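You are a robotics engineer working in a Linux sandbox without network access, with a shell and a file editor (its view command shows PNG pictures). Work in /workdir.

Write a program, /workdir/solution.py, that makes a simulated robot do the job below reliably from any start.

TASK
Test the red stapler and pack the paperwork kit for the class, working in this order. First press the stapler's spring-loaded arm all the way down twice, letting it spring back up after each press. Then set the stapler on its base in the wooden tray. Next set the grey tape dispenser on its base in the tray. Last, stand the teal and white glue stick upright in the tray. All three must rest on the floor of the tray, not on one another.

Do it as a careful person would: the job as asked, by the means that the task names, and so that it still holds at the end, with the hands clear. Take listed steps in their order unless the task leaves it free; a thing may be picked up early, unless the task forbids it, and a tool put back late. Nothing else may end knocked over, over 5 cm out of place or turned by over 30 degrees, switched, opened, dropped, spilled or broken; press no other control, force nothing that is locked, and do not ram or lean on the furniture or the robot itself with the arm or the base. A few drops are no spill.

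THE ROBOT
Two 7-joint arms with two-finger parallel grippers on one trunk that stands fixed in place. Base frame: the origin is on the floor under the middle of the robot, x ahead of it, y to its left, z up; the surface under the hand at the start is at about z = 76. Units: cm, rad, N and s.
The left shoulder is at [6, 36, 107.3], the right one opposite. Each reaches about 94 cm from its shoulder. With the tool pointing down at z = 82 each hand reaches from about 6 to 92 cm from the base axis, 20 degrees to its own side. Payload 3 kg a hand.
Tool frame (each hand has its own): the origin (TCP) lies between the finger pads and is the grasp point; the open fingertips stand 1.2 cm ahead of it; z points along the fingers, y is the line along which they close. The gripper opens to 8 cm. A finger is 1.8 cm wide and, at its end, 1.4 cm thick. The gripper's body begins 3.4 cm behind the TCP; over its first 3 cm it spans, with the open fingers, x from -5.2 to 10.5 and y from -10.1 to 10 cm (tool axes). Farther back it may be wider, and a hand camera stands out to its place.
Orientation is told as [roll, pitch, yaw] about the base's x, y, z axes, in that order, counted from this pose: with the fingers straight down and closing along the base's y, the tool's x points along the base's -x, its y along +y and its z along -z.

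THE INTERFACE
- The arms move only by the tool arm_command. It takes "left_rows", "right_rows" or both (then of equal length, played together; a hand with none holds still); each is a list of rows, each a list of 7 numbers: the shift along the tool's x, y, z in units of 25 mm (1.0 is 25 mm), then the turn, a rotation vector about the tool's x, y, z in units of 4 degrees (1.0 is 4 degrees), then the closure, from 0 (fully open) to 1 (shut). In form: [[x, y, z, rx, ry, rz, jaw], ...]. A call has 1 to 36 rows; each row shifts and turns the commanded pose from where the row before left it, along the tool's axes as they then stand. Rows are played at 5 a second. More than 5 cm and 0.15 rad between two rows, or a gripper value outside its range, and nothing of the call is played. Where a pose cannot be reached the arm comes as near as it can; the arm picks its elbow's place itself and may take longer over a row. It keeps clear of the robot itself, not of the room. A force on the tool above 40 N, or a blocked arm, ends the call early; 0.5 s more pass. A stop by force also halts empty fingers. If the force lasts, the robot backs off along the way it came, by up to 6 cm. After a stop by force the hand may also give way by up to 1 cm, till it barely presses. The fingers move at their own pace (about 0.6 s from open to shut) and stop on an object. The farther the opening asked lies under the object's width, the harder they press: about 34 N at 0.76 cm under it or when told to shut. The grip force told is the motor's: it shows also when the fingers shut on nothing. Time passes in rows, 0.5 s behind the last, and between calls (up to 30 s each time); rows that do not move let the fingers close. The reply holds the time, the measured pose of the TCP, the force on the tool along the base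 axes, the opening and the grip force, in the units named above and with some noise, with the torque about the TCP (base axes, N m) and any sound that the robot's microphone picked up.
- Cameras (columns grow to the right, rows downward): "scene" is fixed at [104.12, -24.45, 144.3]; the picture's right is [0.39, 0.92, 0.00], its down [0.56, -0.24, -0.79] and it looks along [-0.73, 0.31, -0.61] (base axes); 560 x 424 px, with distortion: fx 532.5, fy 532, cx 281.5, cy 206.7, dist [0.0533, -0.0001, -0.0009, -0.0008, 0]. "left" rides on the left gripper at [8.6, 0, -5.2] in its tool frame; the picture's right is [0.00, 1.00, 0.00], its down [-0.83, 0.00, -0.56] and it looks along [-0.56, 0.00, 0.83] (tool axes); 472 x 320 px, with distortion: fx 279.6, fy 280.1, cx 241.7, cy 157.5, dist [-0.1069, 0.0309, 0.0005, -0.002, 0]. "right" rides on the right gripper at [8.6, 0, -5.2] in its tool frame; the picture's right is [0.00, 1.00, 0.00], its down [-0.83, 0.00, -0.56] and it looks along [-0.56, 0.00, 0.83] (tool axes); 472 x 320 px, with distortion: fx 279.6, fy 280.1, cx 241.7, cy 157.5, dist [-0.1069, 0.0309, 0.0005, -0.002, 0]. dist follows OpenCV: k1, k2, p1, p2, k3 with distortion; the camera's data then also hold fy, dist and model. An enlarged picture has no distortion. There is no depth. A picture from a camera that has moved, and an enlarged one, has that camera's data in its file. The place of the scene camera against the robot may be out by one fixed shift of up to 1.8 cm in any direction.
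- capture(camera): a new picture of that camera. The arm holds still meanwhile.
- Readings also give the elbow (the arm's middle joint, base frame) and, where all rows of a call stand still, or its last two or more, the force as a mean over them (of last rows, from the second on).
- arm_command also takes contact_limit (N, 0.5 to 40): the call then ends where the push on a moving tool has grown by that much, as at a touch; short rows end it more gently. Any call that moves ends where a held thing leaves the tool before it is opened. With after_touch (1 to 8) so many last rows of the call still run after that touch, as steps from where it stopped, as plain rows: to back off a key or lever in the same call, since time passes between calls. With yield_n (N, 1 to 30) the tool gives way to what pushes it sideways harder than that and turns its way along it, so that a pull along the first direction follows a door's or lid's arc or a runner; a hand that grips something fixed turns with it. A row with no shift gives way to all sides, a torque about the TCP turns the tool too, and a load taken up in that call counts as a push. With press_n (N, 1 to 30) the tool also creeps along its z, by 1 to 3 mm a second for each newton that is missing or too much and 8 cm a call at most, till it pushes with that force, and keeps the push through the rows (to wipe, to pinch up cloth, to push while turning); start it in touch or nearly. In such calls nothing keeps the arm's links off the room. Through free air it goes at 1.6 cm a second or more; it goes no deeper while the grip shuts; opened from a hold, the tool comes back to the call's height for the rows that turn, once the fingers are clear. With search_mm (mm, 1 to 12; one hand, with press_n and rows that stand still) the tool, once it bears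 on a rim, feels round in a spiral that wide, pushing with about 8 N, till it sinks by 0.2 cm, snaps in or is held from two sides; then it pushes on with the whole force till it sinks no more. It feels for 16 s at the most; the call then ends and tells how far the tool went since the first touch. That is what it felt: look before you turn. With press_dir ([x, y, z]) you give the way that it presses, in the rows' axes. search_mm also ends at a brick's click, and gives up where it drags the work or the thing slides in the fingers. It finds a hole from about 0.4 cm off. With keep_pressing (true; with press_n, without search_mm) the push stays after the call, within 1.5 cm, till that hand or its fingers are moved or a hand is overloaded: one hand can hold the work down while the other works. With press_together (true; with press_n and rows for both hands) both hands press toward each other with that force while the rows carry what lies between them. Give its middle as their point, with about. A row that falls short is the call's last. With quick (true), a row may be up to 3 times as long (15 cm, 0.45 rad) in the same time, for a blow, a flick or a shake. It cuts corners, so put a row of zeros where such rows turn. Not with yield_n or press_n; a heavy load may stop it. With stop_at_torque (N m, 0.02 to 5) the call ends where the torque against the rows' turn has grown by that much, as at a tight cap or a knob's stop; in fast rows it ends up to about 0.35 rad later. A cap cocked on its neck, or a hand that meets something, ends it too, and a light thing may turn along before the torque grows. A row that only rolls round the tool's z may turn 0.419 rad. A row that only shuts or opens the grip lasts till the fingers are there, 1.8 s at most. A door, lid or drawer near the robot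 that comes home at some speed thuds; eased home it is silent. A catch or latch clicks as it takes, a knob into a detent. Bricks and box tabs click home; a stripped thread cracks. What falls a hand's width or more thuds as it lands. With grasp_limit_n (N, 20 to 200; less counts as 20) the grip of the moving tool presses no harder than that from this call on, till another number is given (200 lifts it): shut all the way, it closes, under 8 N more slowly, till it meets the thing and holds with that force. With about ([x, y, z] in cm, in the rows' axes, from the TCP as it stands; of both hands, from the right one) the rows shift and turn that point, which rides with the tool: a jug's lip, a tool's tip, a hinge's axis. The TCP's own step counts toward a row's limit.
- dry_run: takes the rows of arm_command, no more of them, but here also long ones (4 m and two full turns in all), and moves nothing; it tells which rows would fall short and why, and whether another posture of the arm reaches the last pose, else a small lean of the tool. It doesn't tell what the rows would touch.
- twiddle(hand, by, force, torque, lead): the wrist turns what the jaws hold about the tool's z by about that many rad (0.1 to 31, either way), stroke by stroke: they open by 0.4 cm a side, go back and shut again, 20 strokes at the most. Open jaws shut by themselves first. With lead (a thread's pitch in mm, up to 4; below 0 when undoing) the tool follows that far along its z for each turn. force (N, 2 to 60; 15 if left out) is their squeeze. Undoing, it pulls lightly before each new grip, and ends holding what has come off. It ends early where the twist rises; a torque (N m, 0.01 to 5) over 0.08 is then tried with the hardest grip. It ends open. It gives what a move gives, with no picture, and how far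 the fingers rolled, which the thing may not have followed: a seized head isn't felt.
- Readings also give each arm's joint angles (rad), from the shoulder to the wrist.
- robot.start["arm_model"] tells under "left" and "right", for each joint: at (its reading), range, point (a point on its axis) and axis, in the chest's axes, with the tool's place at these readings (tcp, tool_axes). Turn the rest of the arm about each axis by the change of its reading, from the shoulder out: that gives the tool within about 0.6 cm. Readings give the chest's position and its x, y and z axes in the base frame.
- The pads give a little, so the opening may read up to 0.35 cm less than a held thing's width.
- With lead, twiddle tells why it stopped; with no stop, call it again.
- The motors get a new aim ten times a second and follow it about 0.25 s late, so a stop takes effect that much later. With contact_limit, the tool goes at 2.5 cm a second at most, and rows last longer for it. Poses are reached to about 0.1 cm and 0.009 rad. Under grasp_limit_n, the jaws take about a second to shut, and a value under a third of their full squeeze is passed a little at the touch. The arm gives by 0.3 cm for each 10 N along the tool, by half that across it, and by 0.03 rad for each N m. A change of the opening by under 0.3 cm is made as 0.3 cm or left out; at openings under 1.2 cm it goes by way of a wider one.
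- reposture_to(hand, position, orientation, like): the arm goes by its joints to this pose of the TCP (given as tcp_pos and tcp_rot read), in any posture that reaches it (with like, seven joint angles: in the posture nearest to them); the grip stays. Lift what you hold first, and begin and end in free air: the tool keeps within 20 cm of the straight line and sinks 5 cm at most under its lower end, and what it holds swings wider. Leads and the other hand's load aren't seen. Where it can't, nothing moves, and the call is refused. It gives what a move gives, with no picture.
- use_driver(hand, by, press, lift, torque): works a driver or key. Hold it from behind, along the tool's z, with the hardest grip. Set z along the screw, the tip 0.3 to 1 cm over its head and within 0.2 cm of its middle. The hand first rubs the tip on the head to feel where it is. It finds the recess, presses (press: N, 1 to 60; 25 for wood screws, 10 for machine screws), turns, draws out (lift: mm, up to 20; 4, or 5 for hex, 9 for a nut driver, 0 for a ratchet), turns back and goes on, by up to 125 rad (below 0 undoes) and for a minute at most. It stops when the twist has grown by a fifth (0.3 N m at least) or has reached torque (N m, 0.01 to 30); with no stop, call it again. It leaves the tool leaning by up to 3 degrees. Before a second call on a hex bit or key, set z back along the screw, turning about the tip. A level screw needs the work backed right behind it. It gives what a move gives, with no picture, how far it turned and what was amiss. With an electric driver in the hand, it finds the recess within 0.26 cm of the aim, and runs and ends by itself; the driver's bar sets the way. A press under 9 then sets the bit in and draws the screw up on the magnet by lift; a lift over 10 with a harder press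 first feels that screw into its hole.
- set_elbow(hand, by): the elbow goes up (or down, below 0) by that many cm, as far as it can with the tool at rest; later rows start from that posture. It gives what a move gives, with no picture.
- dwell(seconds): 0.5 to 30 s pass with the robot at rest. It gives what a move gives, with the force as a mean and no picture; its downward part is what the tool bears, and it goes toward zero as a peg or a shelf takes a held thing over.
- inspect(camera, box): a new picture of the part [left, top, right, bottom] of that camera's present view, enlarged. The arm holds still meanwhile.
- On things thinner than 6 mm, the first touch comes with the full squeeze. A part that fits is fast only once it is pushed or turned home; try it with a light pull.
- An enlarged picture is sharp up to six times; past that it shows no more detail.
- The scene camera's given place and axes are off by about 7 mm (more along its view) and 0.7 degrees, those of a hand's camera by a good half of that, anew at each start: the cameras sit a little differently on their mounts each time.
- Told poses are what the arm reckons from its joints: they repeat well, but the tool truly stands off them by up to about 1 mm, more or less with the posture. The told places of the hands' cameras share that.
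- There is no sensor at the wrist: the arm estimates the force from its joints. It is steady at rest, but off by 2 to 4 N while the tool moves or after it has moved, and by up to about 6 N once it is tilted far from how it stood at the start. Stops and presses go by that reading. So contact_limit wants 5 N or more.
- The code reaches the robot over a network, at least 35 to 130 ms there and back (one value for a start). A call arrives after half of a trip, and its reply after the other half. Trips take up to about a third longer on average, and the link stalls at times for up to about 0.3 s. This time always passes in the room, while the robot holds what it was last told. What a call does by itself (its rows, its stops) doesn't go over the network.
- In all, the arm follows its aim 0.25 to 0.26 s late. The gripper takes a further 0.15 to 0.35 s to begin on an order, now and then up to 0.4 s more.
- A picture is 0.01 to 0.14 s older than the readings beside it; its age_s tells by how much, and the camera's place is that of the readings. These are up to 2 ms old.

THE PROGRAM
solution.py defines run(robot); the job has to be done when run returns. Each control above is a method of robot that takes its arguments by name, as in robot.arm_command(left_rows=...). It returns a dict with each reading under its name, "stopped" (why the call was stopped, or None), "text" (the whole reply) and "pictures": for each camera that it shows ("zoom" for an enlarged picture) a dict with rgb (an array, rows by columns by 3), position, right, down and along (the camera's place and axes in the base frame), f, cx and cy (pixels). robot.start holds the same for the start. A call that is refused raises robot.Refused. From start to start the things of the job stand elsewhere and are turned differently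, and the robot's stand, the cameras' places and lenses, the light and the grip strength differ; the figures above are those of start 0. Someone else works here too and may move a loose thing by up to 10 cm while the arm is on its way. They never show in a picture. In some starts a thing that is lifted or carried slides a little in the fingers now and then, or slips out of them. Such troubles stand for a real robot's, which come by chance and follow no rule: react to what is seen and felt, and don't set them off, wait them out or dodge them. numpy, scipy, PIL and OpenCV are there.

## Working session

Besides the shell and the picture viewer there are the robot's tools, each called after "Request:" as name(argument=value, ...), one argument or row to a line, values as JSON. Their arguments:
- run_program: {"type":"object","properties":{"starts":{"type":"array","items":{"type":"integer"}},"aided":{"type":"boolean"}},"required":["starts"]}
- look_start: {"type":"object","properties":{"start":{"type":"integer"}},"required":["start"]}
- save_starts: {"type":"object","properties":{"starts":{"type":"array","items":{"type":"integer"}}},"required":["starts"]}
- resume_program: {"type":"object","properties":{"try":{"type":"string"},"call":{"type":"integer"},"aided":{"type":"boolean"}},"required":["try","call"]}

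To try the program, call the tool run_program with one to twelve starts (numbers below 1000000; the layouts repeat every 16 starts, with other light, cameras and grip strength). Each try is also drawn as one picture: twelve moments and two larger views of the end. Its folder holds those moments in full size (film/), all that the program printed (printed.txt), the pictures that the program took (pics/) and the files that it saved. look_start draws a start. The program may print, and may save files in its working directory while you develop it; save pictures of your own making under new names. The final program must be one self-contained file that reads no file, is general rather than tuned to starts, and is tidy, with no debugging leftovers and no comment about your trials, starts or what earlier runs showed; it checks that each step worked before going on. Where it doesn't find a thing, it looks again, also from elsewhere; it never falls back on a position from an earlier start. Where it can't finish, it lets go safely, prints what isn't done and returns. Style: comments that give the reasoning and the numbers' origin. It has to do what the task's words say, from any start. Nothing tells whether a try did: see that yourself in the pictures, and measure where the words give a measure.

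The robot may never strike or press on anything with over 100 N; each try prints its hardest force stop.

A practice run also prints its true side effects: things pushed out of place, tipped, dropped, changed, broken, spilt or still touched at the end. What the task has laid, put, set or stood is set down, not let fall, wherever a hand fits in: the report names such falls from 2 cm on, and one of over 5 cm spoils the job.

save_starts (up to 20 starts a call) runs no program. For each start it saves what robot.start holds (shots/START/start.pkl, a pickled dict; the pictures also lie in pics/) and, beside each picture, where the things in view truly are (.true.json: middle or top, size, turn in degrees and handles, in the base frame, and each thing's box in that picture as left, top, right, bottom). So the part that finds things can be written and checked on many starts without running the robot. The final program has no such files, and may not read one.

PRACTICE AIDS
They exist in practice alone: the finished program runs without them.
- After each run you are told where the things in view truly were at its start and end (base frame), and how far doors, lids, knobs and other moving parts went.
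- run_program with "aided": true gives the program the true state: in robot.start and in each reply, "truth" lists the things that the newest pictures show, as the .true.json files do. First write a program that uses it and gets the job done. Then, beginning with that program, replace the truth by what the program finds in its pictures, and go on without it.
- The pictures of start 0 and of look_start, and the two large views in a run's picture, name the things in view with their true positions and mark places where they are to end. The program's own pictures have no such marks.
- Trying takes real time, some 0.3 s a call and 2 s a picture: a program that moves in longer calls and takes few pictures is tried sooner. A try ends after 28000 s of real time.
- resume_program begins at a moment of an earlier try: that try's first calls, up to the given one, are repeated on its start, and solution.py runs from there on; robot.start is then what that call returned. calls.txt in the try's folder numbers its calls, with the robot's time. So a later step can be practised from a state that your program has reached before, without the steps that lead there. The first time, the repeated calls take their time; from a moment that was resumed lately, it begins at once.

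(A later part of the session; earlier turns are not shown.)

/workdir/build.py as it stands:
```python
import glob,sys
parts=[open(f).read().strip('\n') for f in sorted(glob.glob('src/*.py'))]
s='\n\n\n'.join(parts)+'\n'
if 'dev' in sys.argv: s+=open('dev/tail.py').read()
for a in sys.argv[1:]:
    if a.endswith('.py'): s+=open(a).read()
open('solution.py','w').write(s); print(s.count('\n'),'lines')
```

```bash
cd /workdir && python3 build.py && cp solution.py old/clean_v3.py && awk 'length>120' solution.py; grep -nE "LOOKED|locate|TEXT" runs/034_start215/trace.txt runs/034_start218/trace.txt | cut -d: -f3- | cut -c1-110 | head -70; grep -c HINGE runs/034_*/trace.txt; grep -h "fit confirm" runs/034_start212/trace.txt | awk '{print $(NF-7),$(NF-8)}' | head -0; grep -hE "fit (confirm|check_tray)" runs/034_start212/trace.txt | cut -c1-70 | head -40
```

```text
1317 lines
9 9.1   locate tray 0.79 (3.67) [53.67  4.01 76.  ] tilt 0 up [0. 0. 1.] err [-0.03  0.01  0.  ] -0
20 20.9 LOOKED False ['left', 'left', 'left']
20 20.9   locate tray 0.91 (2.94) [53.72  3.97 76.  ] tilt 0 up [0. 0. 1.] err [ 0.02 -0.03  0.  ] 0
31 33.5 LOOKED True ['right', 'right', 'right']
31 33.5   locate tray 0.85 (2.91) [53.54  4.11 76.  ] tilt 0 up [0. 0. 1.] err [-0.16  0.11  0.  ] 0
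31 33.5   locate stapler 0.90 (3.15) [53.27 29.93 76.  ] tilt 0 up [0. 0. 1.] err [-0.13  0.03 -0.  ] 0
42 45.5 LOOKED False ['left', 'left', 'left']
42 45.5   locate stapler 0.94 (3.00) [53.29 29.9  76.  ] tilt 0 up [0. 0. 1.] err [-0.11 -0.    0.  ] -0
53 60.1 LOOKED True ['right', 'right', 'right']
53 60.1   locate stapler 0.90 (3.00) [53.32 29.96 76.  ] tilt 0 up [0. 0. 1.] err [-0.08  0.06  0.  ] 0
53 60.1   locate tape dispenser 0.72 (2.05) [ 44.7  -43.72  76.  ] tilt 0 up [0. 0. 1.] err [-0.2  -0.12 -0.1 
63 73.7 LOOKED False ['right', 'right', 'right']
63 73.7   locate tape dispenser 0.69 (3.00) [ 44.98 -43.76  76.  ] tilt 0 up [0. 0. 1.] err [ 0.08 -0.16 -0.1 
71 85.0 LOOKED True ['left', 'left']
71 85.0   locate tape dispenser 0.63 (1.99) [ 45.02 -44.2   76.  ] tilt 0 up [0. 0. 1.] err [ 0.12 -0.6  -0.1 
71 85.0   locate glue stick 0.91 (3.60) [ 61.39 -21.05  76.  ] tilt 0 up [0. 0. 1.] err [-0.31 -0.05  0.05] 0
82 98.5 LOOKED False ['right', 'right', 'right']
82 98.5   locate glue stick 0.90 (3.00) [ 61.49 -21.03  76.  ] tilt 0 up [0. 0. 1.] err [-0.21 -0.03  0.05] 0
93 111.6 LOOKED True ['left', 'left', 'left']
93 111.6   locate glue stick 0.93 (3.00) [ 61.58 -21.06  76.  ] tilt 0 up [0. 0. 1.] err [-0.12 -0.06  0.05] 0
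100 122.2 TEXT heard: thud
111 133.5 TEXT heard: thud
198 242.6 LOOKED False ['left', 'left', 'left']
198 242.6   locate glue stick 0.93 (3.00) [46.89 -1.45 76.6 ] tilt 0 up [0. 0. 1.] err [-0.21 -0.15  0.05] 0
198 242.6   locate stapler 0.88 (3.00) [53.79  9.6  76.6 ] tilt 0 up [0. 0. 1.] err [-0.11 -0.   -0.  ] 0
198 242.6   locate tape dispenser 0.83 (2.93) [58.03  1.77 76.6 ] tilt 0 up [0. 0. 1.] err [ 0.03 -0.03 -0.  ]
198 242.6   locate tray 0.92 (1.87) [53.69  3.93 76.  ] tilt 0 up [0. 0. 1.] err [-0.01 -0.07  0.  ] 0
208 253.9 LOOKED False ['left', 'left', 'left']
208 253.9   locate tray 0.92 (1.88) [53.65  3.93 76.  ] tilt 0 up [0. 0. 1.] err [-0.05 -0.07  0.  ] 0
219 268.7 LOOKED True ['right', 'right', 'right']
219 268.7   locate tray 0.88 (1.81) [53.53  4.06 76.  ] tilt 0 up [0. 0. 1.] err [-0.17  0.06  0.  ] 0
9 9.4   locate tray 0.89 (3.74) [53.39 19.77 76.  ] tilt 0 up [0. 0. 1.] err [-0.01  0.07  0.  ] 0
20 20.5 LOOKED False ['left', 'left', 'left']
20 20.5   locate tray 0.89 (3.00) [53.36 19.63 76.  ] tilt 0 up [0. 0. 1.] err [-0.04 -0.07  0.  ] -0
31 33.4 LOOKED True ['right', 'right', 'right']
31 33.4   locate tray 0.89 (2.92) [53.39 19.75 76.  ] tilt 0 up [0. 0. 1.] err [-0.01  0.05  0.  ] 0
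31 33.4   locate stapler 0.86 (2.29) [46.01 39.75 76.  ] tilt 0 up [0. 0. 1.] err [-0.09  0.05  0.  ] 0
42 46.1 LOOKED False ['left', 'left', 'left']
42 46.1   locate stapler 0.93 (3.00) [45.97 39.69 76.  ] tilt 0 up [0. 0. 1.] err [-0.13 -0.01  0.  ] 0
50 57.1 LOOKED True ['right', 'right']
50 57.1   locate stapler 0.94 (2.00) [46.1  39.79 76.  ] tilt 0 up [0. 0. 1.] err [-0.    0.09  0.  ] 0
50 57.1   locate tape dispenser 0.74 (3.00) [ 54.01 -25.72  76.  ] tilt 0 up [0. 0. 1.] err [-0.09 -0.02  0.  
60 67.4 LOOKED False ['right', 'right', 'right']
60 67.4   locate tape dispenser 0.76 (3.00) [ 54.17 -25.75  76.  ] tilt 0 up [0. 0. 1.] err [ 0.07 -0.05  0.  
71 80.7 LOOKED True ['left', 'left', 'left']
71 80.7   locate tape dispenser 0.63 (3.00) [ 54.18 -25.67  76.  ] tilt 0 up [0. 0. 1.] err [0.08 0.03 0.  ] -
71 80.7   locate glue stick 0.95 (4.32) [66.77  1.18 76.  ] tilt 0 up [0. 0. 1.] err [-0.23  0.08  0.05] 0
81 91.5 LOOKED False ['left', 'left', 'left']
81 91.5   locate glue stick 0.97 (3.00) [66.88  1.15 76.  ] tilt 0 up [0. 0. 1.] err [-0.12  0.05  0.05] 0
92 104.1 LOOKED True ['right', 'right', 'right']
92 104.1   locate glue stick 0.95 (3.00) [67.04  1.2  76.  ] tilt 0 up [0. 0. 1.] err [0.04 0.1  0.05] 0
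100 116.9 TEXT heard: thud
111 128.4 TEXT heard: thud
147 171.4 TEXT stopped in row 5 (right hand): the held thing left the tool; the commanded pose is now the meas
159 183.2 LOOKED False ['right', 'right', 'right']
159 183.2   locate tape dispenser 0.75 (3.00) [ 54.19 -25.66  76.  ] tilt 0 up [0. 0. 1.] err [ 0.09 -0.06  0.
170 194.5 LOOKED False ['left', 'left', 'left']
170 194.5   locate stapler 0.92 (3.00) [50.16 24.4  76.6 ] tilt 0 up [0. 0. 1.] err [-0.24  0.1  -0.  ] 0
170 194.5   locate tray 0.91 (2.71) [53.37 19.6  76.  ] tilt 0 up [0. 0. 1.] err [-0.03 -0.1   0.  ] -0
180 204.3 LOOKED False ['left', 'left', 'left']
180 204.3   locate tray 0.92 (2.70) [53.35 19.58 76.  ] tilt 0 up [0. 0. 1.] err [-0.05 -0.12  0.  ] -0
191 218.4 LOOKED True ['right', 'right', 'right']
191 218.4   locate tray 0.86 (2.17) [53.41 19.81 76.  ] tilt 0 up [0. 0. 1.] err [0.01 0.11 0.  ] 1
248 288.6 LOOKED False ['left', 'left', 'left']
248 288.6   locate glue stick 0.92 (3.00) [61.69 18.43 76.6 ] tilt 0 up [0. 0. 1.] err [-0.21 -0.07  0.05] 0
248 288.6   locate stapler 0.92 (3.00) [50.13 24.38 76.6 ] tilt 0 up [0. 0. 1.] err [-0.27  0.08 -0.  ] -0
248 288.6   locate tape dispenser 0.75 (3.00) [51.13 15.67 76.6 ] tilt 0 up [0. 0. 1.] err [-0.07 -0.03 -0.  ]
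248 288.6   locate tray 0.94 (1.96) [53.33 19.57 76.  ] tilt 0 up [0. 0. 1.] err [-0.07 -0.13  0.  ] -0
258 298.9 LOOKED False ['left', 'left', 'left']
258 298.9   locate tray 0.94 (1.96) [53.32 19.56 76.  ] tilt 0 up [0. 0. 1.] err [-0.08 -0.14  0.  ] -0
runs/034_start212/trace.txt:4
runs/034_start215/trace.txt:4
runs/034_start218/trace.txt:4
runs/034_start222/trace.txt:4
96 109.4   fit confirm stapler 0.94 (1.00) shift 0.19 err [-0.12 -0.02
99 112.7   fit confirm stapler 0.98 (0.34) shift 0.10 err [-0.07  0.03
108 122.6   fit confirm stapler 0.94 (0.94) shift 0.14 err [-0.2  -0.0
111 125.2   fit confirm stapler 0.97 (0.36) shift 0.25 err [-0.16  0.0
119 136.2   fit confirm stapler 0.95 (1.00) shift 0.09 err [-0.13 -0. 
121 137.4   fit confirm stapler 0.95 (1.00) shift 0.02 err [-0.12  0.0
123 140.5   fit confirm stapler 0.99 (0.60) shift 0.18 err [-0.03 -0.0
127 144.7   fit check_tray tray 0.00 (0.00) shift 0.00 err [0.03 0.07 
129 146.6   fit check_tray tray 0.00 (0.00) shift 0.34 err [-0.03 -0.0
131 148.5   fit check_tray tray 0.99 (0.11) shift 0.23 err [ 0.05 -0.1
133 150.6   fit check_tray tray 0.79 (0.10) shift 0.34 err [ 0.06 -0.0
135 152.3   fit check_tray tray 0.98 (0.22) shift 0.09 err [0.07 0.12 
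137 154.0   fit check_tray tray 0.93 (0.14) shift 0.40 err [-0.15 -0.1
143 163.2   fit confirm stapler 0.94 (1.00) shift 0.21 err [-0.1   0.0
143 163.2   fit check_tray tray 0.84 (0.48) shift 0.13 err [0.   0.11 
147 168.8   fit confirm tape dispenser 0.84 (1.00) shift 0.11 err [-0.
149 170.1   fit confirm tape dispenser 0.90 (0.94) shift 0.15 err [-0.
151 173.3   fit confirm tape dispenser 0.94 (0.40) shift 0.18 err [-0.
155 177.7   fit check_tray tray 0.00 (0.00) shift 0.00 err [0.03 0.07 
157 181.2   fit check_tray tray 0.00 (0.00) shift 0.00 err [0.03 0.07 
159 184.3   fit check_tray tray 0.00 (0.00) shift 0.00 err [0.03 0.07 
165 193.6   fit confirm tape dispenser 0.94 (1.00) shift 0.13 err [ 0.
165 193.6   fit check_tray tray 0.85 (0.50) shift 0.12 err [-0.04  0.0
169 199.8   fit confirm glue stick 0.93 (1.00) shift 0.12 err [-0.15 -
171 201.0   fit confirm glue stick 0.93 (1.00) shift 0.07 err [-0.13 -
173 204.1   fit confirm glue stick 0.95 (0.60) shift 0.07 err [-0.13  
177 208.4   fit check_tray tray 0.94 (0.25) shift 0.39 err [-0.21 -0.1
179 210.0   fit check_tray tray 1.00 (0.20) shift 0.22 err [-0.   -0.0
181 211.9   fit check_tray tray 0.81 (0.42) shift 0.13 err [ 0.03 -0. 
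187 222.9   fit confirm glue stick 0.89 (1.00) shift 0.09 err [-0.16 -
187 222.9   fit check_tray tray 0.85 (0.50) shift 0.16 err [-0.05  0.0
```

Request:
run_program(
  starts=[224,225,226,227,228,229,230,231,232,233,234,235],
  aided=false,
)

```text
start 224: the program ran to its end; ended at 144 s after 112 calls; force stops 0; side effects: none; picture: runs/035_start224/film.png
truly, at the start (base frame, cm): stapler arm middle [54.6, 26.8, 80.1], turned to -0.0 degrees (shut 0.0, open 9.0); stapler middle [54.6, 26.7, 77.6], turned 110.0 degrees; tray top [48.2, 5.0, 76.6], turned -86.0 degrees; tape dispenser middle [45.8, -25.1, 79.6], turned -133.0 degrees; glue stick middle [67.1, 12.2, 80.8], turned -77.0 degrees; braided zip pull middle [72.4, -10.1, 76.4], turned 8.0 degrees; braided zip pull middle [72.4, -4.9, 76.4], turned -6.0 degrees; flip lid middle [81.8, -4.9, 80.9], turned to -0.0 degrees (shut 0.0, open 140.0); receipt pad middle [74.0, -30.0, 76.4], turned -90.0 degrees; flip lid middle [83.2, -4.8, 80.9], turned to -0.0 degrees (shut 0.0, open 140.0); flip lid middle [84.5, -4.6, 80.9], turned to -0.0 degrees (shut 0.0, open 140.0); pale pink bead box middle [81.8, -5.0, 78.4], turned -85.0 degrees; silver bead box middle [83.2, -5.0, 78.4], turned -87.0 degrees; flip lid middle [85.8, -4.7, 80.9], turned to -0.0 degrees (shut 0.0, open 140.0); peach bead box middle [84.5, -4.8, 78.4], turned -85.0 degrees; pale pink bead box middle [85.9, -4.8, 78.4], turned -86.0 degrees
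truly, at the end (base frame, cm): stapler arm middle [53.1, 2.8, 80.7], turned to -0.0 degrees (shut 0.0, open 9.0); stapler middle [53.1, 2.6, 78.2], turned 94.0 degrees; tray top [48.2, 5.0, 76.6], turned -86.0 degrees; tape dispenser middle [44.5, 2.2, 80.2], turned -86.0 degrees; glue stick middle [51.6, 13.5, 81.4], turned -74.0 degrees
truly, parts that move: stapler arm turns from 0 (shut) to 9 (open) degrees: -0 at the start, -0 to 9 on the way, -0 at the end; flip lid turns from 0 (shut) to 140 (open) degrees: -0 at the start, -0 to -0 on the way, -0 at the end; flip lid turns from 0 (shut) to 140 (open) degrees: -0 at the start, -0 to -0 on the way, -0 at the end; flip lid turns from 0 (shut) to 140 (open) degrees: -0 at the start, -0 to -0 on the way, -0 at the end; flip lid turns from 0 (shut) to 140 (open) degrees: -0 at the start, -0 to -0 on the way, -0 at the end; flip lid turns from 0 (shut) to 140 (open) degrees: -0 at the start, -0 to -0 on the way, -0 at the end
Done: the stapler is tested and the kit is packed.

start 225: the program ran to its end; ended at 151 s after 114 calls; force stops 0; side effects: none; picture: runs/035_start225/film.png
truly, at the start (base frame, cm): stapler arm middle [54.5, 25.1, 80.1], turned to -0.0 degrees (shut 0.0, open 9.0); stapler middle [54.5, 25.2, 77.6], turned -109.0 degrees; tray top [57.7, -4.2, 76.6], turned 118.0 degrees; tape dispenser middle [50.5, -31.4, 79.6], turned -91.0 degrees; glue stick middle [63.6, 15.3, 80.8], turned -61.0 degrees; bead jar lid middle [74.0, 50.0, 84.4], turned -90.0 degrees; bead jar middle [74.0, 50.0, 80.4], turned -90.0 degrees; wooden project tray middle [57.7, -4.2, 77.4], turned 118.0 degrees; braided zip pull middle [77.4, -20.1, 76.4], turned 8.0 degrees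; braided zip pull middle [77.4, -14.9, 76.4], turned -6.0 degrees; bead jar lid middle [74.0, 59.0, 84.4], turned -90.0 degrees; bead jar middle [74.0, 59.0, 80.4], turned -90.0 degrees; pattern handout middle [87.8, 30.4, 76.0], its own corners [[74.1, 42.3, 76.0], [72.0, 21.4, 76.0], [101.6, 18.6, 76.5], [103.6, 39.5, 76.0]], 100% lying open; flip lid middle [86.8, -14.9, 80.9], turned to -0.0 degrees (shut 0.0, open 140.0); flip lid middle [88.2, -14.8, 80.9], turned to -0.0 degrees (shut 0.0, open 140.0); pattern handout middle [89.5, 17.7, 76.0], its own corners [[73.8, 26.9, 76.0], [75.6, 6.0, 76.3], [105.2, 8.4, 76.0], [103.4, 29.3, 76.0]], 100% lying open
truly, at the end (base frame, cm): stapler arm middle [63.2, -4.7, 80.7], turned to -0.0 degrees (shut 0.0, open 9.0); stapler middle [63.2, -4.6, 78.2], turned -61.0 degrees; tray top [57.7, -4.2, 76.6], turned 118.0 degrees; tape dispenser middle [55.6, -8.4, 80.2], turned -62.0 degrees; glue stick middle [53.6, 3.1, 81.4], turned -59.0 degrees
truly, parts that move: stapler arm turns from 0 (shut) to 9 (open) degrees: -0 at the start, -0 to 9 on the way, -0 at the end; flip lid turns from 0 (shut) to 140 (open) degrees: -0 at the start, -0 to -0 on the way, -0 at the end; flip lid turns from 0 (shut) to 140 (open) degrees: -0 at the start, -0 to -0 on the way, -0 at the end; flip lid turns from 0 (shut) to 140 (open) degrees: -0 at the start, -0 to -0 on the way, -0 at the end; flip lid turns from 0 (shut) to 140 (open) degrees: -0 at the start, -0 to -0 on the way, -0 at the end; flip lid turns from 0 (shut) to 140 (open) degrees: -0 at the start, -0 to -0 on the way, -0 at the end; purple lighter key slides from 0 (shut) to 5 (open) mm: -0 at the start, -0 to -0 on the way, -0 at the end
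Done: the stapler is tested and the kit is packed.

start 226: the program ran to its end; ended at 151 s after 116 calls; force stops 0; side effects: none; picture: runs/035_start226/film.png
truly, at the start (base frame, cm): stapler arm middle [61.4, 29.0, 80.1], turned to -0.0 degrees (shut 0.0, open 9.0); stapler middle [61.5, 29.1, 77.6], turned -130.0 degrees; tray top [54.4, -1.3, 76.6], turned 59.0 degrees; tape dispenser middle [60.4, -25.9, 79.6], turned -111.0 degrees; glue stick middle [87.7, 10.5, 80.8], turned -179.0 degrees; wooden project tray middle [54.4, -1.3, 77.4], turned 59.0 degrees; braided zip pull middle [77.4, -10.1, 76.4], turned 8.0 degrees; braided zip pull middle [77.4, -4.9, 76.4], turned -6.0 degrees; bead jar lid middle [74.0, 60.0, 84.4], turned -90.0 degrees; receipt pad middle [79.0, -30.0, 76.4], turned -90.0 degrees; flip lid middle [86.8, -4.9, 80.9], turned to -0.0 degrees (shut 0.0, open 140.0); bead jar middle [74.0, 60.0, 80.4], turned -90.0 degrees; flip lid middle [88.2, -4.8, 80.9], turned to -0.0 degrees (shut 0.0, open 140.0); pale pink bead box middle [86.8, -5.0, 78.4], turned -85.0 degrees; flip lid middle [89.5, -4.6, 80.9], turned to -0.0 degrees (shut 0.0, open 140.0); pattern handout middle [87.8, 40.4, 76.0], its own corners [[74.1, 52.3, 76.0], [72.0, 31.4, 76.0], [101.6, 28.6, 76.5], [103.6, 49.5, 76.0]], 100% lying open
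truly, at the end (base frame, cm): stapler arm middle [48.8, -1.2, 80.7], turned to -0.0 degrees (shut 0.0, open 9.0); stapler middle [48.9, -1.1, 78.2], turned -121.0 degrees; tray top [54.4, -1.3, 76.6], turned 59.0 degrees; tape dispenser middle [56.2, -5.4, 80.2], turned -122.0 degrees; glue stick middle [57.1, 7.2, 81.4], turned 90.0 degrees
truly, parts that move: stapler arm turns from 0 (shut) to 9 (open) degrees: -0 at the start, -0 to 9 on the way, -0 at the end; flip lid turns from 0 (shut) to 140 (open) degrees: -0 at the start, -0 to -0 on the way, -0 at the end; flip lid turns from 0 (shut) to 140 (open) degrees: -0 at the start, -0 to -0 on the way, -0 at the end; flip lid turns from 0 (shut) to 140 (open) degrees: -0 at the start, -0 to -0 on the way, -0 at the end; flip lid turns from 0 (shut) to 140 (open) degrees: -0 at the start, -0 to -0 on the way, -0 at the end; flip lid turns from 0 (shut) to 140 (open) degrees: -0 at the start, -0 to -0 on the way, -0 at the end
Done: the stapler is tested and the kit is packed.

start 227: the program ran to its end; ended at 145 s after 111 calls; force stops 0; side effects: none; picture: runs/035_start227/film.png
truly, at the start (base frame, cm): stapler arm middle [48.9, 12.5, 80.1], turned to -0.0 degrees (shut 0.0, open 9.0); stapler middle [49.0, 12.6, 77.6], turned -114.0 degrees; tray top [50.9, -6.7, 76.6], turned -176.0 degrees; tape dispenser middle [52.5, -29.6, 79.6], turned -68.0 degrees; glue stick middle [66.8, 10.0, 80.8], turned 154.0 degrees; wooden project tray middle [50.9, -6.7, 77.4], turned -176.0 degrees; braided zip pull middle [72.4, -15.1, 76.4], turned 8.0 degrees; braided zip pull middle [72.4, -9.9, 76.4], turned -6.0 degrees; receipt pad middle [74.0, -35.0, 76.4], turned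 -90.0 degrees; flip lid middle [81.8, -9.9, 80.9], turned to -0.0 degrees (shut 0.0, open 140.0); pattern handout middle [84.5, 22.7, 76.0], its own corners [[68.8, 31.9, 76.0], [70.6, 11.0, 76.3], [100.2, 13.4, 76.0], [98.4, 34.3, 76.0]], 100% lying open; flip lid middle [83.2, -9.8, 80.9], turned to -0.0 degrees (shut 0.0, open 140.0); pale pink bead box middle [81.8, -10.0, 78.4], turned -85.0 degrees; pattern handout middle [82.8, 35.4, 76.0], its own corners [[69.1, 47.3, 76.0], [67.0, 26.4, 76.0], [96.6, 23.6, 76.5], [98.6, 44.5, 76.0]], 100% lying open; flip lid middle [84.5, -9.6, 80.9], turned to -0.0 degrees (shut 0.0, open 140.0); silver bead box middle [83.2, -10.0, 78.4], turned -87.0 degrees
truly, at the end (base frame, cm): stapler arm middle [47.8, -2.2, 80.7], turned to -0.0 degrees (shut 0.0, open 9.0); stapler middle [47.9, -2.2, 78.2], turned -177.0 degrees; tray top [50.9, -6.7, 76.6], turned -176.0 degrees; tape dispenser middle [48.6, -10.7, 80.2], turned -177.0 degrees; glue stick middle [59.1, -2.3, 81.4], turned 177.0 degrees
truly, parts that move: stapler arm turns from 0 (shut) to 9 (open) degrees: -0 at the start, -0 to 9 on the way, -0 at the end; flip lid turns from 0 (shut) to 140 (open) degrees: -0 at the start, -0 to -0 on the way, -0 at the end; flip lid turns from 0 (shut) to 140 (open) degrees: -0 at the start, -0 to -0 on the way, -0 at the end; flip lid turns from 0 (shut) to 140 (open) degrees: -0 at the start, -0 to -0 on the way, -0 at the end; flip lid turns from 0 (shut) to 140 (open) degrees: -0 at the start, -0 to -0 on the way, -0 at the end; purple lighter key slides from 0 (shut) to 5 (open) mm: -0 at the start, -0 to -0 on the way, -0 at the end
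Done: the stapler is tested and the kit is packed.

start 228: the program ran to its end; ended at 147 s after 114 calls; force stops 0; side effects: none; picture: runs/035_start228/film.png
truly, at the start (base frame, cm): stapler arm middle [59.4, 35.9, 80.1], turned to -0.0 degrees (shut 0.0, open 9.0); stapler middle [59.3, 35.8, 77.6], turned 23.0 degrees; tray top [51.3, 0.4, 76.6], turned -94.0 degrees; tape dispenser middle [51.9, -29.9, 79.6], turned 89.0 degrees; glue stick middle [66.4, 20.0, 80.8], turned -2.0 degrees; braided zip pull middle [77.4, -9.9, 76.4], turned -6.0 degrees; braided zip pull middle [77.4, -15.1, 76.4], turned 8.0 degrees; flip lid middle [86.8, -9.9, 80.9], turned to -0.0 degrees (shut 0.0, open 140.0); flip lid middle [88.2, -9.8, 80.9], turned to -0.0 degrees (shut 0.0, open 140.0); flip lid middle [89.5, -9.6, 80.9], turned to -0.0 degrees (shut 0.0, open 140.0); pale pink bead box middle [86.8, -10.0, 78.4], turned -85.0 degrees; wooden project tray middle [51.3, 0.4, 77.4], turned -94.0 degrees; flip lid middle [90.8, -9.7, 80.9], turned to -0.0 degrees (shut 0.0, open 140.0); silver bead box middle [88.2, -10.0, 78.4], turned -87.0 degrees; peach bead box middle [89.5, -9.8, 78.4], turned -85.0 degrees; pale pink bead box middle [90.9, -9.8, 78.4], turned -86.0 degrees
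truly, at the end (base frame, cm): stapler arm middle [46.6, -2.4, 80.7], turned to -0.0 degrees (shut 0.0, open 9.0); stapler middle [46.6, -2.2, 78.2], turned -94.0 degrees; tray top [51.3, 0.4, 76.6], turned -94.0 degrees; tape dispenser middle [55.1, -2.5, 80.2], turned 86.0 degrees; glue stick middle [50.1, 8.6, 81.4], turned -5.0 degrees
truly, parts that move: stapler arm turns from 0 (shut) to 9 (open) degrees: -0 at the start, -0 to 9 on the way, -0 at the end; flip lid turns from 0 (shut) to 140 (open) degrees: -0 at the start, -0 to -0 on the way, -0 at the end; flip lid turns from 0 (shut) to 140 (open) degrees: -0 at the start, -0 to -0 on the way, -0 at the end; flip lid turns from 0 (shut) to 140 (open) degrees: -0 at the start, -0 to -0 on the way, -0 at the end; flip lid turns from 0 (shut) to 140 (open) degrees: -0 at the start, -0 to -0 on the way, -0 at the end; flip lid turns from 0 (shut) to 140 (open) degrees: -0 at the start, -0 to -0 on the way, -0 at the end
Done: the stapler is tested and the kit is packed.

start 229: the program ran to its end; ended at 140 s after 110 calls; force stops 0; side effects: none; picture: runs/035_start229/film.png
truly, at the start (base frame, cm): stapler arm middle [47.8, 28.5, 80.1], turned to -0.0 degrees (shut 0.0, open 9.0); stapler middle [47.9, 28.4, 77.6], turned 133.0 degrees; tray top [50.2, 6.3, 76.6], turned 106.0 degrees; tape dispenser middle [50.2, -19.1, 79.6], turned -108.0 degrees; glue stick middle [65.9, 6.2, 80.8], turned 76.0 degrees; bead jar lid middle [69.0, 60.0, 84.4], turned -90.0 degrees; bead jar middle [69.0, 60.0, 80.4], turned -90.0 degrees; wooden project tray middle [50.2, 6.3, 77.4], turned 106.0 degrees; braided zip pull middle [72.4, -10.1, 76.4], turned 8.0 degrees; braided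 zip pull middle [72.4, -4.9, 76.4], turned -6.0 degrees; pattern handout middle [82.8, 40.4, 76.0], its own corners [[69.1, 52.3, 76.0], [67.0, 31.4, 76.0], [96.6, 28.6, 76.5], [98.6, 49.5, 76.0]], 100% lying open; bead jar lid middle [69.0, 69.0, 84.4], turned -90.0 degrees; pattern handout middle [84.5, 27.7, 76.0], its own corners [[68.8, 36.9, 76.0], [70.6, 16.0, 76.3], [100.2, 18.4, 76.0], [98.4, 39.3, 76.0]], 100% lying open; flip lid middle [81.8, -4.9, 80.9], turned to -0.0 degrees (shut 0.0, open 140.0); bead jar middle [69.0, 69.0, 80.4], turned -90.0 degrees; flip lid middle [83.2, -4.8, 80.9], turned to -0.0 degrees (shut 0.0, open 140.0)
truly, at the end (base frame, cm): stapler arm middle [54.2, 10.4, 80.7], turned to -0.0 degrees (shut 0.0, open 9.0); stapler middle [54.2, 10.3, 78.2], turned 106.0 degrees; tray top [50.2, 6.3, 76.6], turned 106.0 degrees; tape dispenser middle [45.7, 8.1, 80.2], turned -74.0 degrees; glue stick middle [56.4, -0.6, 81.4], turned 92.0 degrees
truly, parts that move: stapler arm turns from 0 (shut) to 9 (open) degrees: -0 at the start, -0 to 9 on the way, -0 at the end; flip lid turns from 0 (shut) to 140 (open) degrees: -0 at the start, -0 to -0 on the way, -0 at the end; flip lid turns from 0 (shut) to 140 (open) degrees: -0 at the start, -0 to -0 on the way, -0 at the end; flip lid turns from 0 (shut) to 140 (open) degrees: -0 at the start, -0 to -0 on the way, -0 at the end; flip lid turns from 0 (shut) to 140 (open) degrees: -0 at the start, -0 to -0 on the way, -0 at the end; flip lid turns from 0 (shut) to 140 (open) degrees: -0 at the start, -0 to -0 on the way, -0 at the end
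Done: the stapler is tested and the kit is packed.

start 230: the program ran to its end; ended at 154 s after 114 calls; force stops 0; side effects: none; picture: runs/035_start230/film.png
truly, at the start (base frame, cm): stapler arm middle [57.0, 32.3, 80.1], turned to -0.0 degrees (shut 0.0, open 9.0); stapler middle [56.9, 32.4, 77.6], turned -31.0 degrees; tray top [55.0, -1.9, 76.6], turned 154.0 degrees; tape dispenser middle [51.1, -32.4, 79.6], turned -163.0 degrees; glue stick middle [76.8, 3.1, 80.8], turned 106.0 degrees; braided zip pull middle [77.4, -15.1, 76.4], turned 8.0 degrees; braided zip pull middle [77.4, -9.9, 76.4], turned -6.0 degrees; flip lid middle [86.8, -9.9, 80.9], turned to -0.0 degrees (shut 0.0, open 140.0); receipt pad middle [79.0, -35.0, 76.4], turned -90.0 degrees; flip lid middle [88.2, -9.8, 80.9], turned to -0.0 degrees (shut 0.0, open 140.0); wooden project tray middle [55.0, -1.9, 77.4], turned 154.0 degrees; pale pink bead box middle [86.8, -10.0, 78.4], turned -85.0 degrees; flip lid middle [89.5, -9.6, 80.9], turned to -0.0 degrees (shut 0.0, open 140.0); silver bead box middle [88.2, -10.0, 78.4], turned -87.0 degrees; flip lid middle [90.8, -9.7, 80.9], turned to -0.0 degrees (shut 0.0, open 140.0); peach bead box middle [89.5, -9.8, 78.4], turned -85.0 degrees
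truly, at the end (base frame, cm): stapler arm middle [59.7, 0.9, 80.7], turned to -0.0 degrees (shut 0.0, open 9.0); stapler middle [59.6, 1.0, 78.2], turned -25.0 degrees; tray top [55.0, -1.9, 76.6], turned 154.0 degrees; tape dispenser middle [56.1, -6.8, 80.2], turned 153.0 degrees; glue stick middle [48.9, 3.3, 81.4], turned 113.0 degrees; bead jar lid middle [74.0, 55.0, 84.4], turned -90.0 degrees; bead jar middle [74.0, 55.0, 80.4], turned -90.0 degrees; bead jar middle [74.0, 64.0, 80.4], turned -90.0 degrees
truly, parts that move: stapler arm turns from 0 (shut) to 9 (open) degrees: -0 at the start, -0 to 9 on the way, -0 at the end; flip lid turns from 0 (shut) to 140 (open) degrees: -0 at the start, -0 to -0 on the way, -0 at the end; flip lid turns from 0 (shut) to 140 (open) degrees: -0 at the start, -0 to -0 on the way, -0 at the end; flip lid turns from 0 (shut) to 140 (open) degrees: -0 at the start, -0 to -0 on the way, -0 at the end; flip lid turns from 0 (shut) to 140 (open) degrees: -0 at the start, -0 to -0 on the way, -0 at the end; flip lid turns from 0 (shut) to 140 (open) degrees: -0 at the start, -0 to -0 on the way, -0 at the end
Done: the stapler is tested and the kit is packed.

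start 231: the program ran to its end; ended at 147 s after 114 calls; force stops 0; side effects: none; picture: runs/035_start231/film.png
truly, at the start (base frame, cm): stapler arm middle [53.5, 29.8, 80.1], turned to -0.0 degrees (shut 0.0, open 9.0); stapler middle [53.4, 29.9, 77.6], turned -62.0 degrees; tray top [53.7, 4.0, 76.6], turned 25.0 degrees; tape dispenser middle [44.9, -43.6, 79.7], turned -124.0 degrees; glue stick middle [61.7, -21.0, 80.8], turned 76.0 degrees; braided zip pull middle [72.4, -20.1, 76.4], turned 8.0 degrees; receipt pad middle [74.0, -40.0, 76.4], turned -90.0 degrees; braided zip pull middle [72.4, -14.9, 76.4], turned -6.0 degrees; flip lid middle [81.8, -14.9, 80.9], turned to -0.0 degrees (shut 0.0, open 140.0); bead jar lid middle [69.0, 50.0, 84.4], turned -90.0 degrees; flip lid middle [83.2, -14.8, 80.9], turned to -0.0 degrees (shut 0.0, open 140.0); wooden project tray middle [53.7, 4.0, 77.4], turned 25.0 degrees; pale pink bead box middle [81.8, -15.0, 78.4], turned -85.0 degrees; flip lid middle [84.5, -14.6, 80.9], turned to -0.0 degrees (shut 0.0, open 140.0); silver bead box middle [83.2, -15.0, 78.4], turned -87.0 degrees; flip lid middle [85.8, -14.7, 80.9], turned to -0.0 degrees (shut 0.0, open 140.0)
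truly, at the end (base frame, cm): stapler arm middle [53.8, 9.3, 80.7], turned to -0.0 degrees (shut 0.0, open 9.0); stapler middle [54.0, 9.4, 78.2], turned -155.0 degrees; tray top [53.7, 4.0, 76.6], turned 25.0 degrees; tape dispenser middle [58.3, 2.1, 80.2], turned -154.0 degrees; glue stick middle [48.2, -3.2, 81.4], turned 41.0 degrees; receipt pad middle [74.0, -40.0, 76.4], turned -90.0 degrees
truly, parts that move: stapler arm turns from 0 (shut) to 9 (open) degrees: -0 at the start, -0 to 9 on the way, -0 at the end; flip lid turns from 0 (shut) to 140 (open) degrees: -0 at the start, -0 to -0 on the way, -0 at the end; flip lid turns from 0 (shut) to 140 (open) degrees: -0 at the start, -0 to -0 on the way, -0 at the end; flip lid turns from 0 (shut) to 140 (open) degrees: -0 at the start, -0 to -0 on the way, -0 at the end; flip lid turns from 0 (shut) to 140 (open) degrees: -0 at the start, -0 to -0 on the way, -0 at the end
Done: the stapler is tested and the kit is packed.

start 232: the program ran to its end; ended at 186 s after 141 calls; force stops 0; side effects: none; picture: runs/035_start232/film.png
truly, at the start (base frame, cm): stapler arm middle [50.9, 32.5, 80.1], turned to -0.0 degrees (shut 0.0, open 9.0); stapler middle [50.9, 32.4, 77.6], turned 77.0 degrees; tray top [59.0, 5.0, 76.6], turned 90.0 degrees; tape dispenser middle [53.6, -23.0, 79.6], turned 103.0 degrees; glue stick middle [82.8, 1.5, 80.8], turned -75.0 degrees; braided zip pull middle [77.4, -10.1, 76.4], turned 8.0 degrees; receipt pad middle [79.0, -30.0, 76.4], turned -90.0 degrees; braided zip pull middle [77.4, -4.9, 76.4], turned -6.0 degrees; flip lid middle [86.8, -4.9, 80.9], turned to -0.0 degrees (shut 0.0, open 140.0); wooden project tray middle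 [59.0, 5.0, 77.4], turned 90.0 degrees; flip lid middle [88.2, -4.8, 80.9], turned to -0.0 degrees (shut 0.0, open 140.0); pale pink bead box middle [86.8, -5.0, 78.4], turned -85.0 degrees; flip lid middle [89.5, -4.6, 80.9], turned to -0.0 degrees (shut 0.0, open 140.0); silver bead box middle [88.2, -5.0, 78.4], turned -87.0 degrees; flip lid middle [90.8, -4.7, 80.9], turned to -0.0 degrees (shut 0.0, open 140.0); peach bead box middle [89.5, -4.8, 78.4], turned -85.0 degrees
truly, at the end (base frame, cm): stapler arm middle [63.9, 2.5, 80.7], turned to -0.0 degrees (shut 0.0, open 9.0); stapler middle [63.9, 2.3, 78.2], turned 91.0 degrees; tray top [59.0, 5.0, 76.6], turned 90.0 degrees; tape dispenser middle [55.2, 2.1, 80.2], turned 90.0 degrees; glue stick middle [58.9, 13.4, 81.4], turned -167.0 degrees; bead jar lid middle [74.0, 60.0, 84.4], turned -90.0 degrees; bead jar middle [74.0, 60.0, 80.4], turned -90.0 degrees
truly, parts that move: stapler arm turns from 0 (shut) to 9 (open) degrees: -0 at the start, -0 to 9 on the way, -0 at the end; flip lid turns from 0 (shut) to 140 (open) degrees: -0 at the start, -0 to -0 on the way, -0 at the end; flip lid turns from 0 (shut) to 140 (open) degrees: -0 at the start, -0 to -0 on the way, -0 at the end; flip lid turns from 0 (shut) to 140 (open) degrees: -0 at the start, -0 to -0 on the way, -0 at the end; flip lid turns from 0 (shut) to 140 (open) degrees: -0 at the start, -0 to -0 on the way, -0 at the end; flip lid turns from 0 (shut) to 140 (open) degrees: -0 at the start, -0 to -0 on the way, -0 at the end
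Setback: the stapler is not where it was
Done: the stapler is tested and the kit is packed.

start 233: the program ran to its end; ended at 177 s after 141 calls; force stops 0; side effects: none; picture: runs/035_start233/film.png
truly, at the start (base frame, cm): stapler arm middle [54.6, 26.8, 80.1], turned to -0.0 degrees (shut 0.0, open 9.0); stapler middle [54.5, 26.9, 77.6], turned -66.0 degrees; tray top [59.6, 3.1, 76.6], turned -93.0 degrees; tape dispenser middle [55.2, -35.4, 79.6], turned -140.0 degrees; glue stick middle [69.0, 18.8, 80.8], turned 103.0 degrees; bead jar lid middle [74.0, 55.0, 84.4], turned -90.0 degrees; bead jar middle [74.0, 55.0, 80.4], turned -90.0 degrees; bead jar lid middle [74.0, 64.0, 84.4], turned -90.0 degrees; wooden project tray middle [59.6, 3.1, 77.4], turned -93.0 degrees; braided zip pull middle [77.4, -15.1, 76.4], turned 8.0 degrees; bead jar middle [74.0, 64.0, 80.4], turned -90.0 degrees; braided zip pull middle [77.4, -9.9, 76.4], turned -6.0 degrees
truly, at the end (base frame, cm): stapler arm middle [54.8, 0.4, 80.7], turned to -0.0 degrees (shut 0.0, open 9.0); stapler middle [54.8, 0.5, 78.2], turned -92.0 degrees; tray top [59.6, 3.0, 76.6], turned -93.0 degrees; tape dispenser middle [63.2, 0.4, 80.2], turned -92.0 degrees; glue stick middle [58.0, 11.4, 81.4], turned 98.0 degrees
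truly, parts that move: stapler arm turns from 0 (shut) to 9 (open) degrees: -0 at the start, -0 to 9 on the way, -0 at the end; flip lid turns from 0 (shut) to 140 (open) degrees: -0 at the start, -0 to -0 on the way, -0 at the end; flip lid turns from 0 (shut) to 140 (open) degrees: -0 at the start, -0 to -0 on the way, -0 at the end; flip lid turns from 0 (shut) to 140 (open) degrees: -0 at the start, -0 to -0 on the way, -0 at the end; flip lid turns from 0 (shut) to 140 (open) degrees: -0 at the start, -0 to -0 on the way, -0 at the end
Setback: the tape dispenser is not where it was
Done: the stapler is tested and the kit is packed.

start 234: the program ran to its end; ended at 186 s after 146 calls; force stops 0; side effects: none; picture: runs/035_start234/film.png
truly, at the start (base frame, cm): stapler arm middle [46.0, 39.7, 80.1], turned to -0.0 degrees (shut 0.0, open 9.0); stapler middle [46.1, 39.7, 77.6], turned 173.0 degrees; tray top [53.4, 19.7, 76.6], turned 5.0 degrees; tape dispenser middle [54.1, -25.7, 79.6], turned 73.0 degrees; glue stick middle [67.0, 1.1, 80.8], turned 128.0 degrees; bead jar lid middle [69.0, 60.0, 84.4], turned -90.0 degrees; braided zip pull middle [72.4, -10.1, 76.4], turned 8.0 degrees; braided zip pull middle [72.4, -4.9, 76.4], turned -6.0 degrees; wooden project tray middle [53.4, 19.7, 77.4], turned 5.0 degrees; bead jar middle [69.0, 60.0, 80.4], turned -90.0 degrees; flip lid middle [81.8, -4.9, 80.9], turned to -0.0 degrees (shut 0.0, open 140.0); flip lid middle [83.2, -4.8, 80.9], turned to -0.0 degrees (shut 0.0, open 140.0); pale pink bead box middle [81.8, -5.0, 78.4], turned -85.0 degrees; flip lid middle [84.5, -4.6, 80.9], turned to -0.0 degrees (shut 0.0, open 140.0); receipt pad middle [74.0,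 -30.0, 76.4], turned -90.0 degrees; bead jar lid middle [69.0, 69.0, 84.4], turned -90.0 degrees
truly, at the end (base frame, cm): stapler arm middle [50.1, 24.2, 80.7], turned to -0.0 degrees (shut 0.0, open 9.0); stapler middle [50.3, 24.2, 78.2], turned -175.0 degrees; tape dispenser middle [51.0, 15.6, 80.2], turned 5.0 degrees; glue stick middle [61.4, 20.2, 81.4], turned 163.0 degrees; wooden project tray middle [53.4, 19.7, 77.4], turned 5.0 degrees
truly, parts that move: stapler arm turns from 0 (shut) to 9 (open) degrees: -0 at the start, -0 to 9 on the way, -0 at the end; flip lid turns from 0 (shut) to 140 (open) degrees: -0 at the start, -0 to -0 on the way, -0 at the end; flip lid turns from 0 (shut) to 140 (open) degrees: -0 at the start, -0 to -0 on the way, -0 at the end; flip lid turns from 0 (shut) to 140 (open) degrees: -0 at the start, -0 to -0 on the way, -0 at the end; flip lid turns from 0 (shut) to 140 (open) degrees: -0 at the start, -0 to -0 on the way, -0 at the end; flip lid turns from 0 (shut) to 140 (open) degrees: -0 at the start, -0 to -0 on the way, -0 at the end
Setback: stopped in row 5 (right hand): the held thing left the tool; the commanded pose is now the measured one
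Done: the stapler is tested and the kit is packed.

start 235: the program ran to its end; ended at 181 s after 141 calls; force stops 0; side effects: none; picture: runs/035_start235/film.png
truly, at the start (base frame, cm): stapler arm middle [67.8, 38.8, 80.1], turned to -0.0 degrees (shut 0.0, open 9.0); stapler middle [67.8, 38.9, 77.6], turned -98.0 degrees; tray top [56.0, 6.4, 76.6], turned 62.0 degrees; tape dispenser middle [50.5, -22.6, 79.6], turned 59.0 degrees; glue stick middle [75.1, 4.6, 80.8], turned -172.0 degrees; wooden project tray middle [56.0, 6.4, 77.4], turned 62.0 degrees; bead jar lid middle [74.0, 60.0, 84.4], turned -90.0 degrees; braided zip pull middle [77.4, -10.1, 76.4], turned 8.0 degrees; braided zip pull middle [77.4, -4.9, 76.4], turned -6.0 degrees; bead jar middle [74.0, 60.0, 80.4], turned -90.0 degrees; bead jar lid middle [74.0, 69.0, 84.4], turned -90.0 degrees; pattern handout middle [87.8, 40.4, 76.0], its own corners [[74.1, 52.3, 76.0], [72.0, 31.4, 76.0], [101.6, 28.6, 76.5], [103.6, 49.5, 76.0]], 100% lying open; flip lid middle [86.8, -4.9, 80.9], turned to -0.0 degrees (shut 0.0, open 140.0)
truly, at the end (base frame, cm): stapler arm middle [50.4, 6.1, 80.7], turned to -0.0 degrees (shut 0.0, open 9.0); stapler middle [50.5, 6.2, 78.2], turned -118.0 degrees; tray top [56.0, 6.4, 76.6], turned 62.0 degrees; tape dispenser middle [58.4, 2.5, 80.2], turned 62.0 degrees; glue stick middle [61.6, 12.7, 81.4], turned 159.0 degrees
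truly, parts that move: stapler arm turns from 0 (shut) to 9 (open) degrees: -0 at the start, -0 to 9 on the way, -0 at the end; flip lid turns from 0 (shut) to 140 (open) degrees: -0 at the start, -0 to -0 on the way, -0 at the end; flip lid turns from 0 (shut) to 140 (open) degrees: -0 at the start, -0 to -0 on the way, -0 at the end; flip lid turns from 0 (shut) to 140 (open) degrees: -0 at the start, -0 to -0 on the way, -0 at the end; flip lid turns from 0 (shut) to 140 (open) degrees: -0 at the start, -0 to -0 on the way, -0 at the end; flip lid turns from 0 (shut) to 140 (open) degrees: -0 at the start, -0 to -0 on the way, -0 at the end; purple lighter key slides from 0 (shut) to 5 (open) mm: -0 at the start, -0 to -0 on the way, -0 at the end
Setback: the tape dispenser is not where it was
Done: the stapler is tested and the kit is packed.
```

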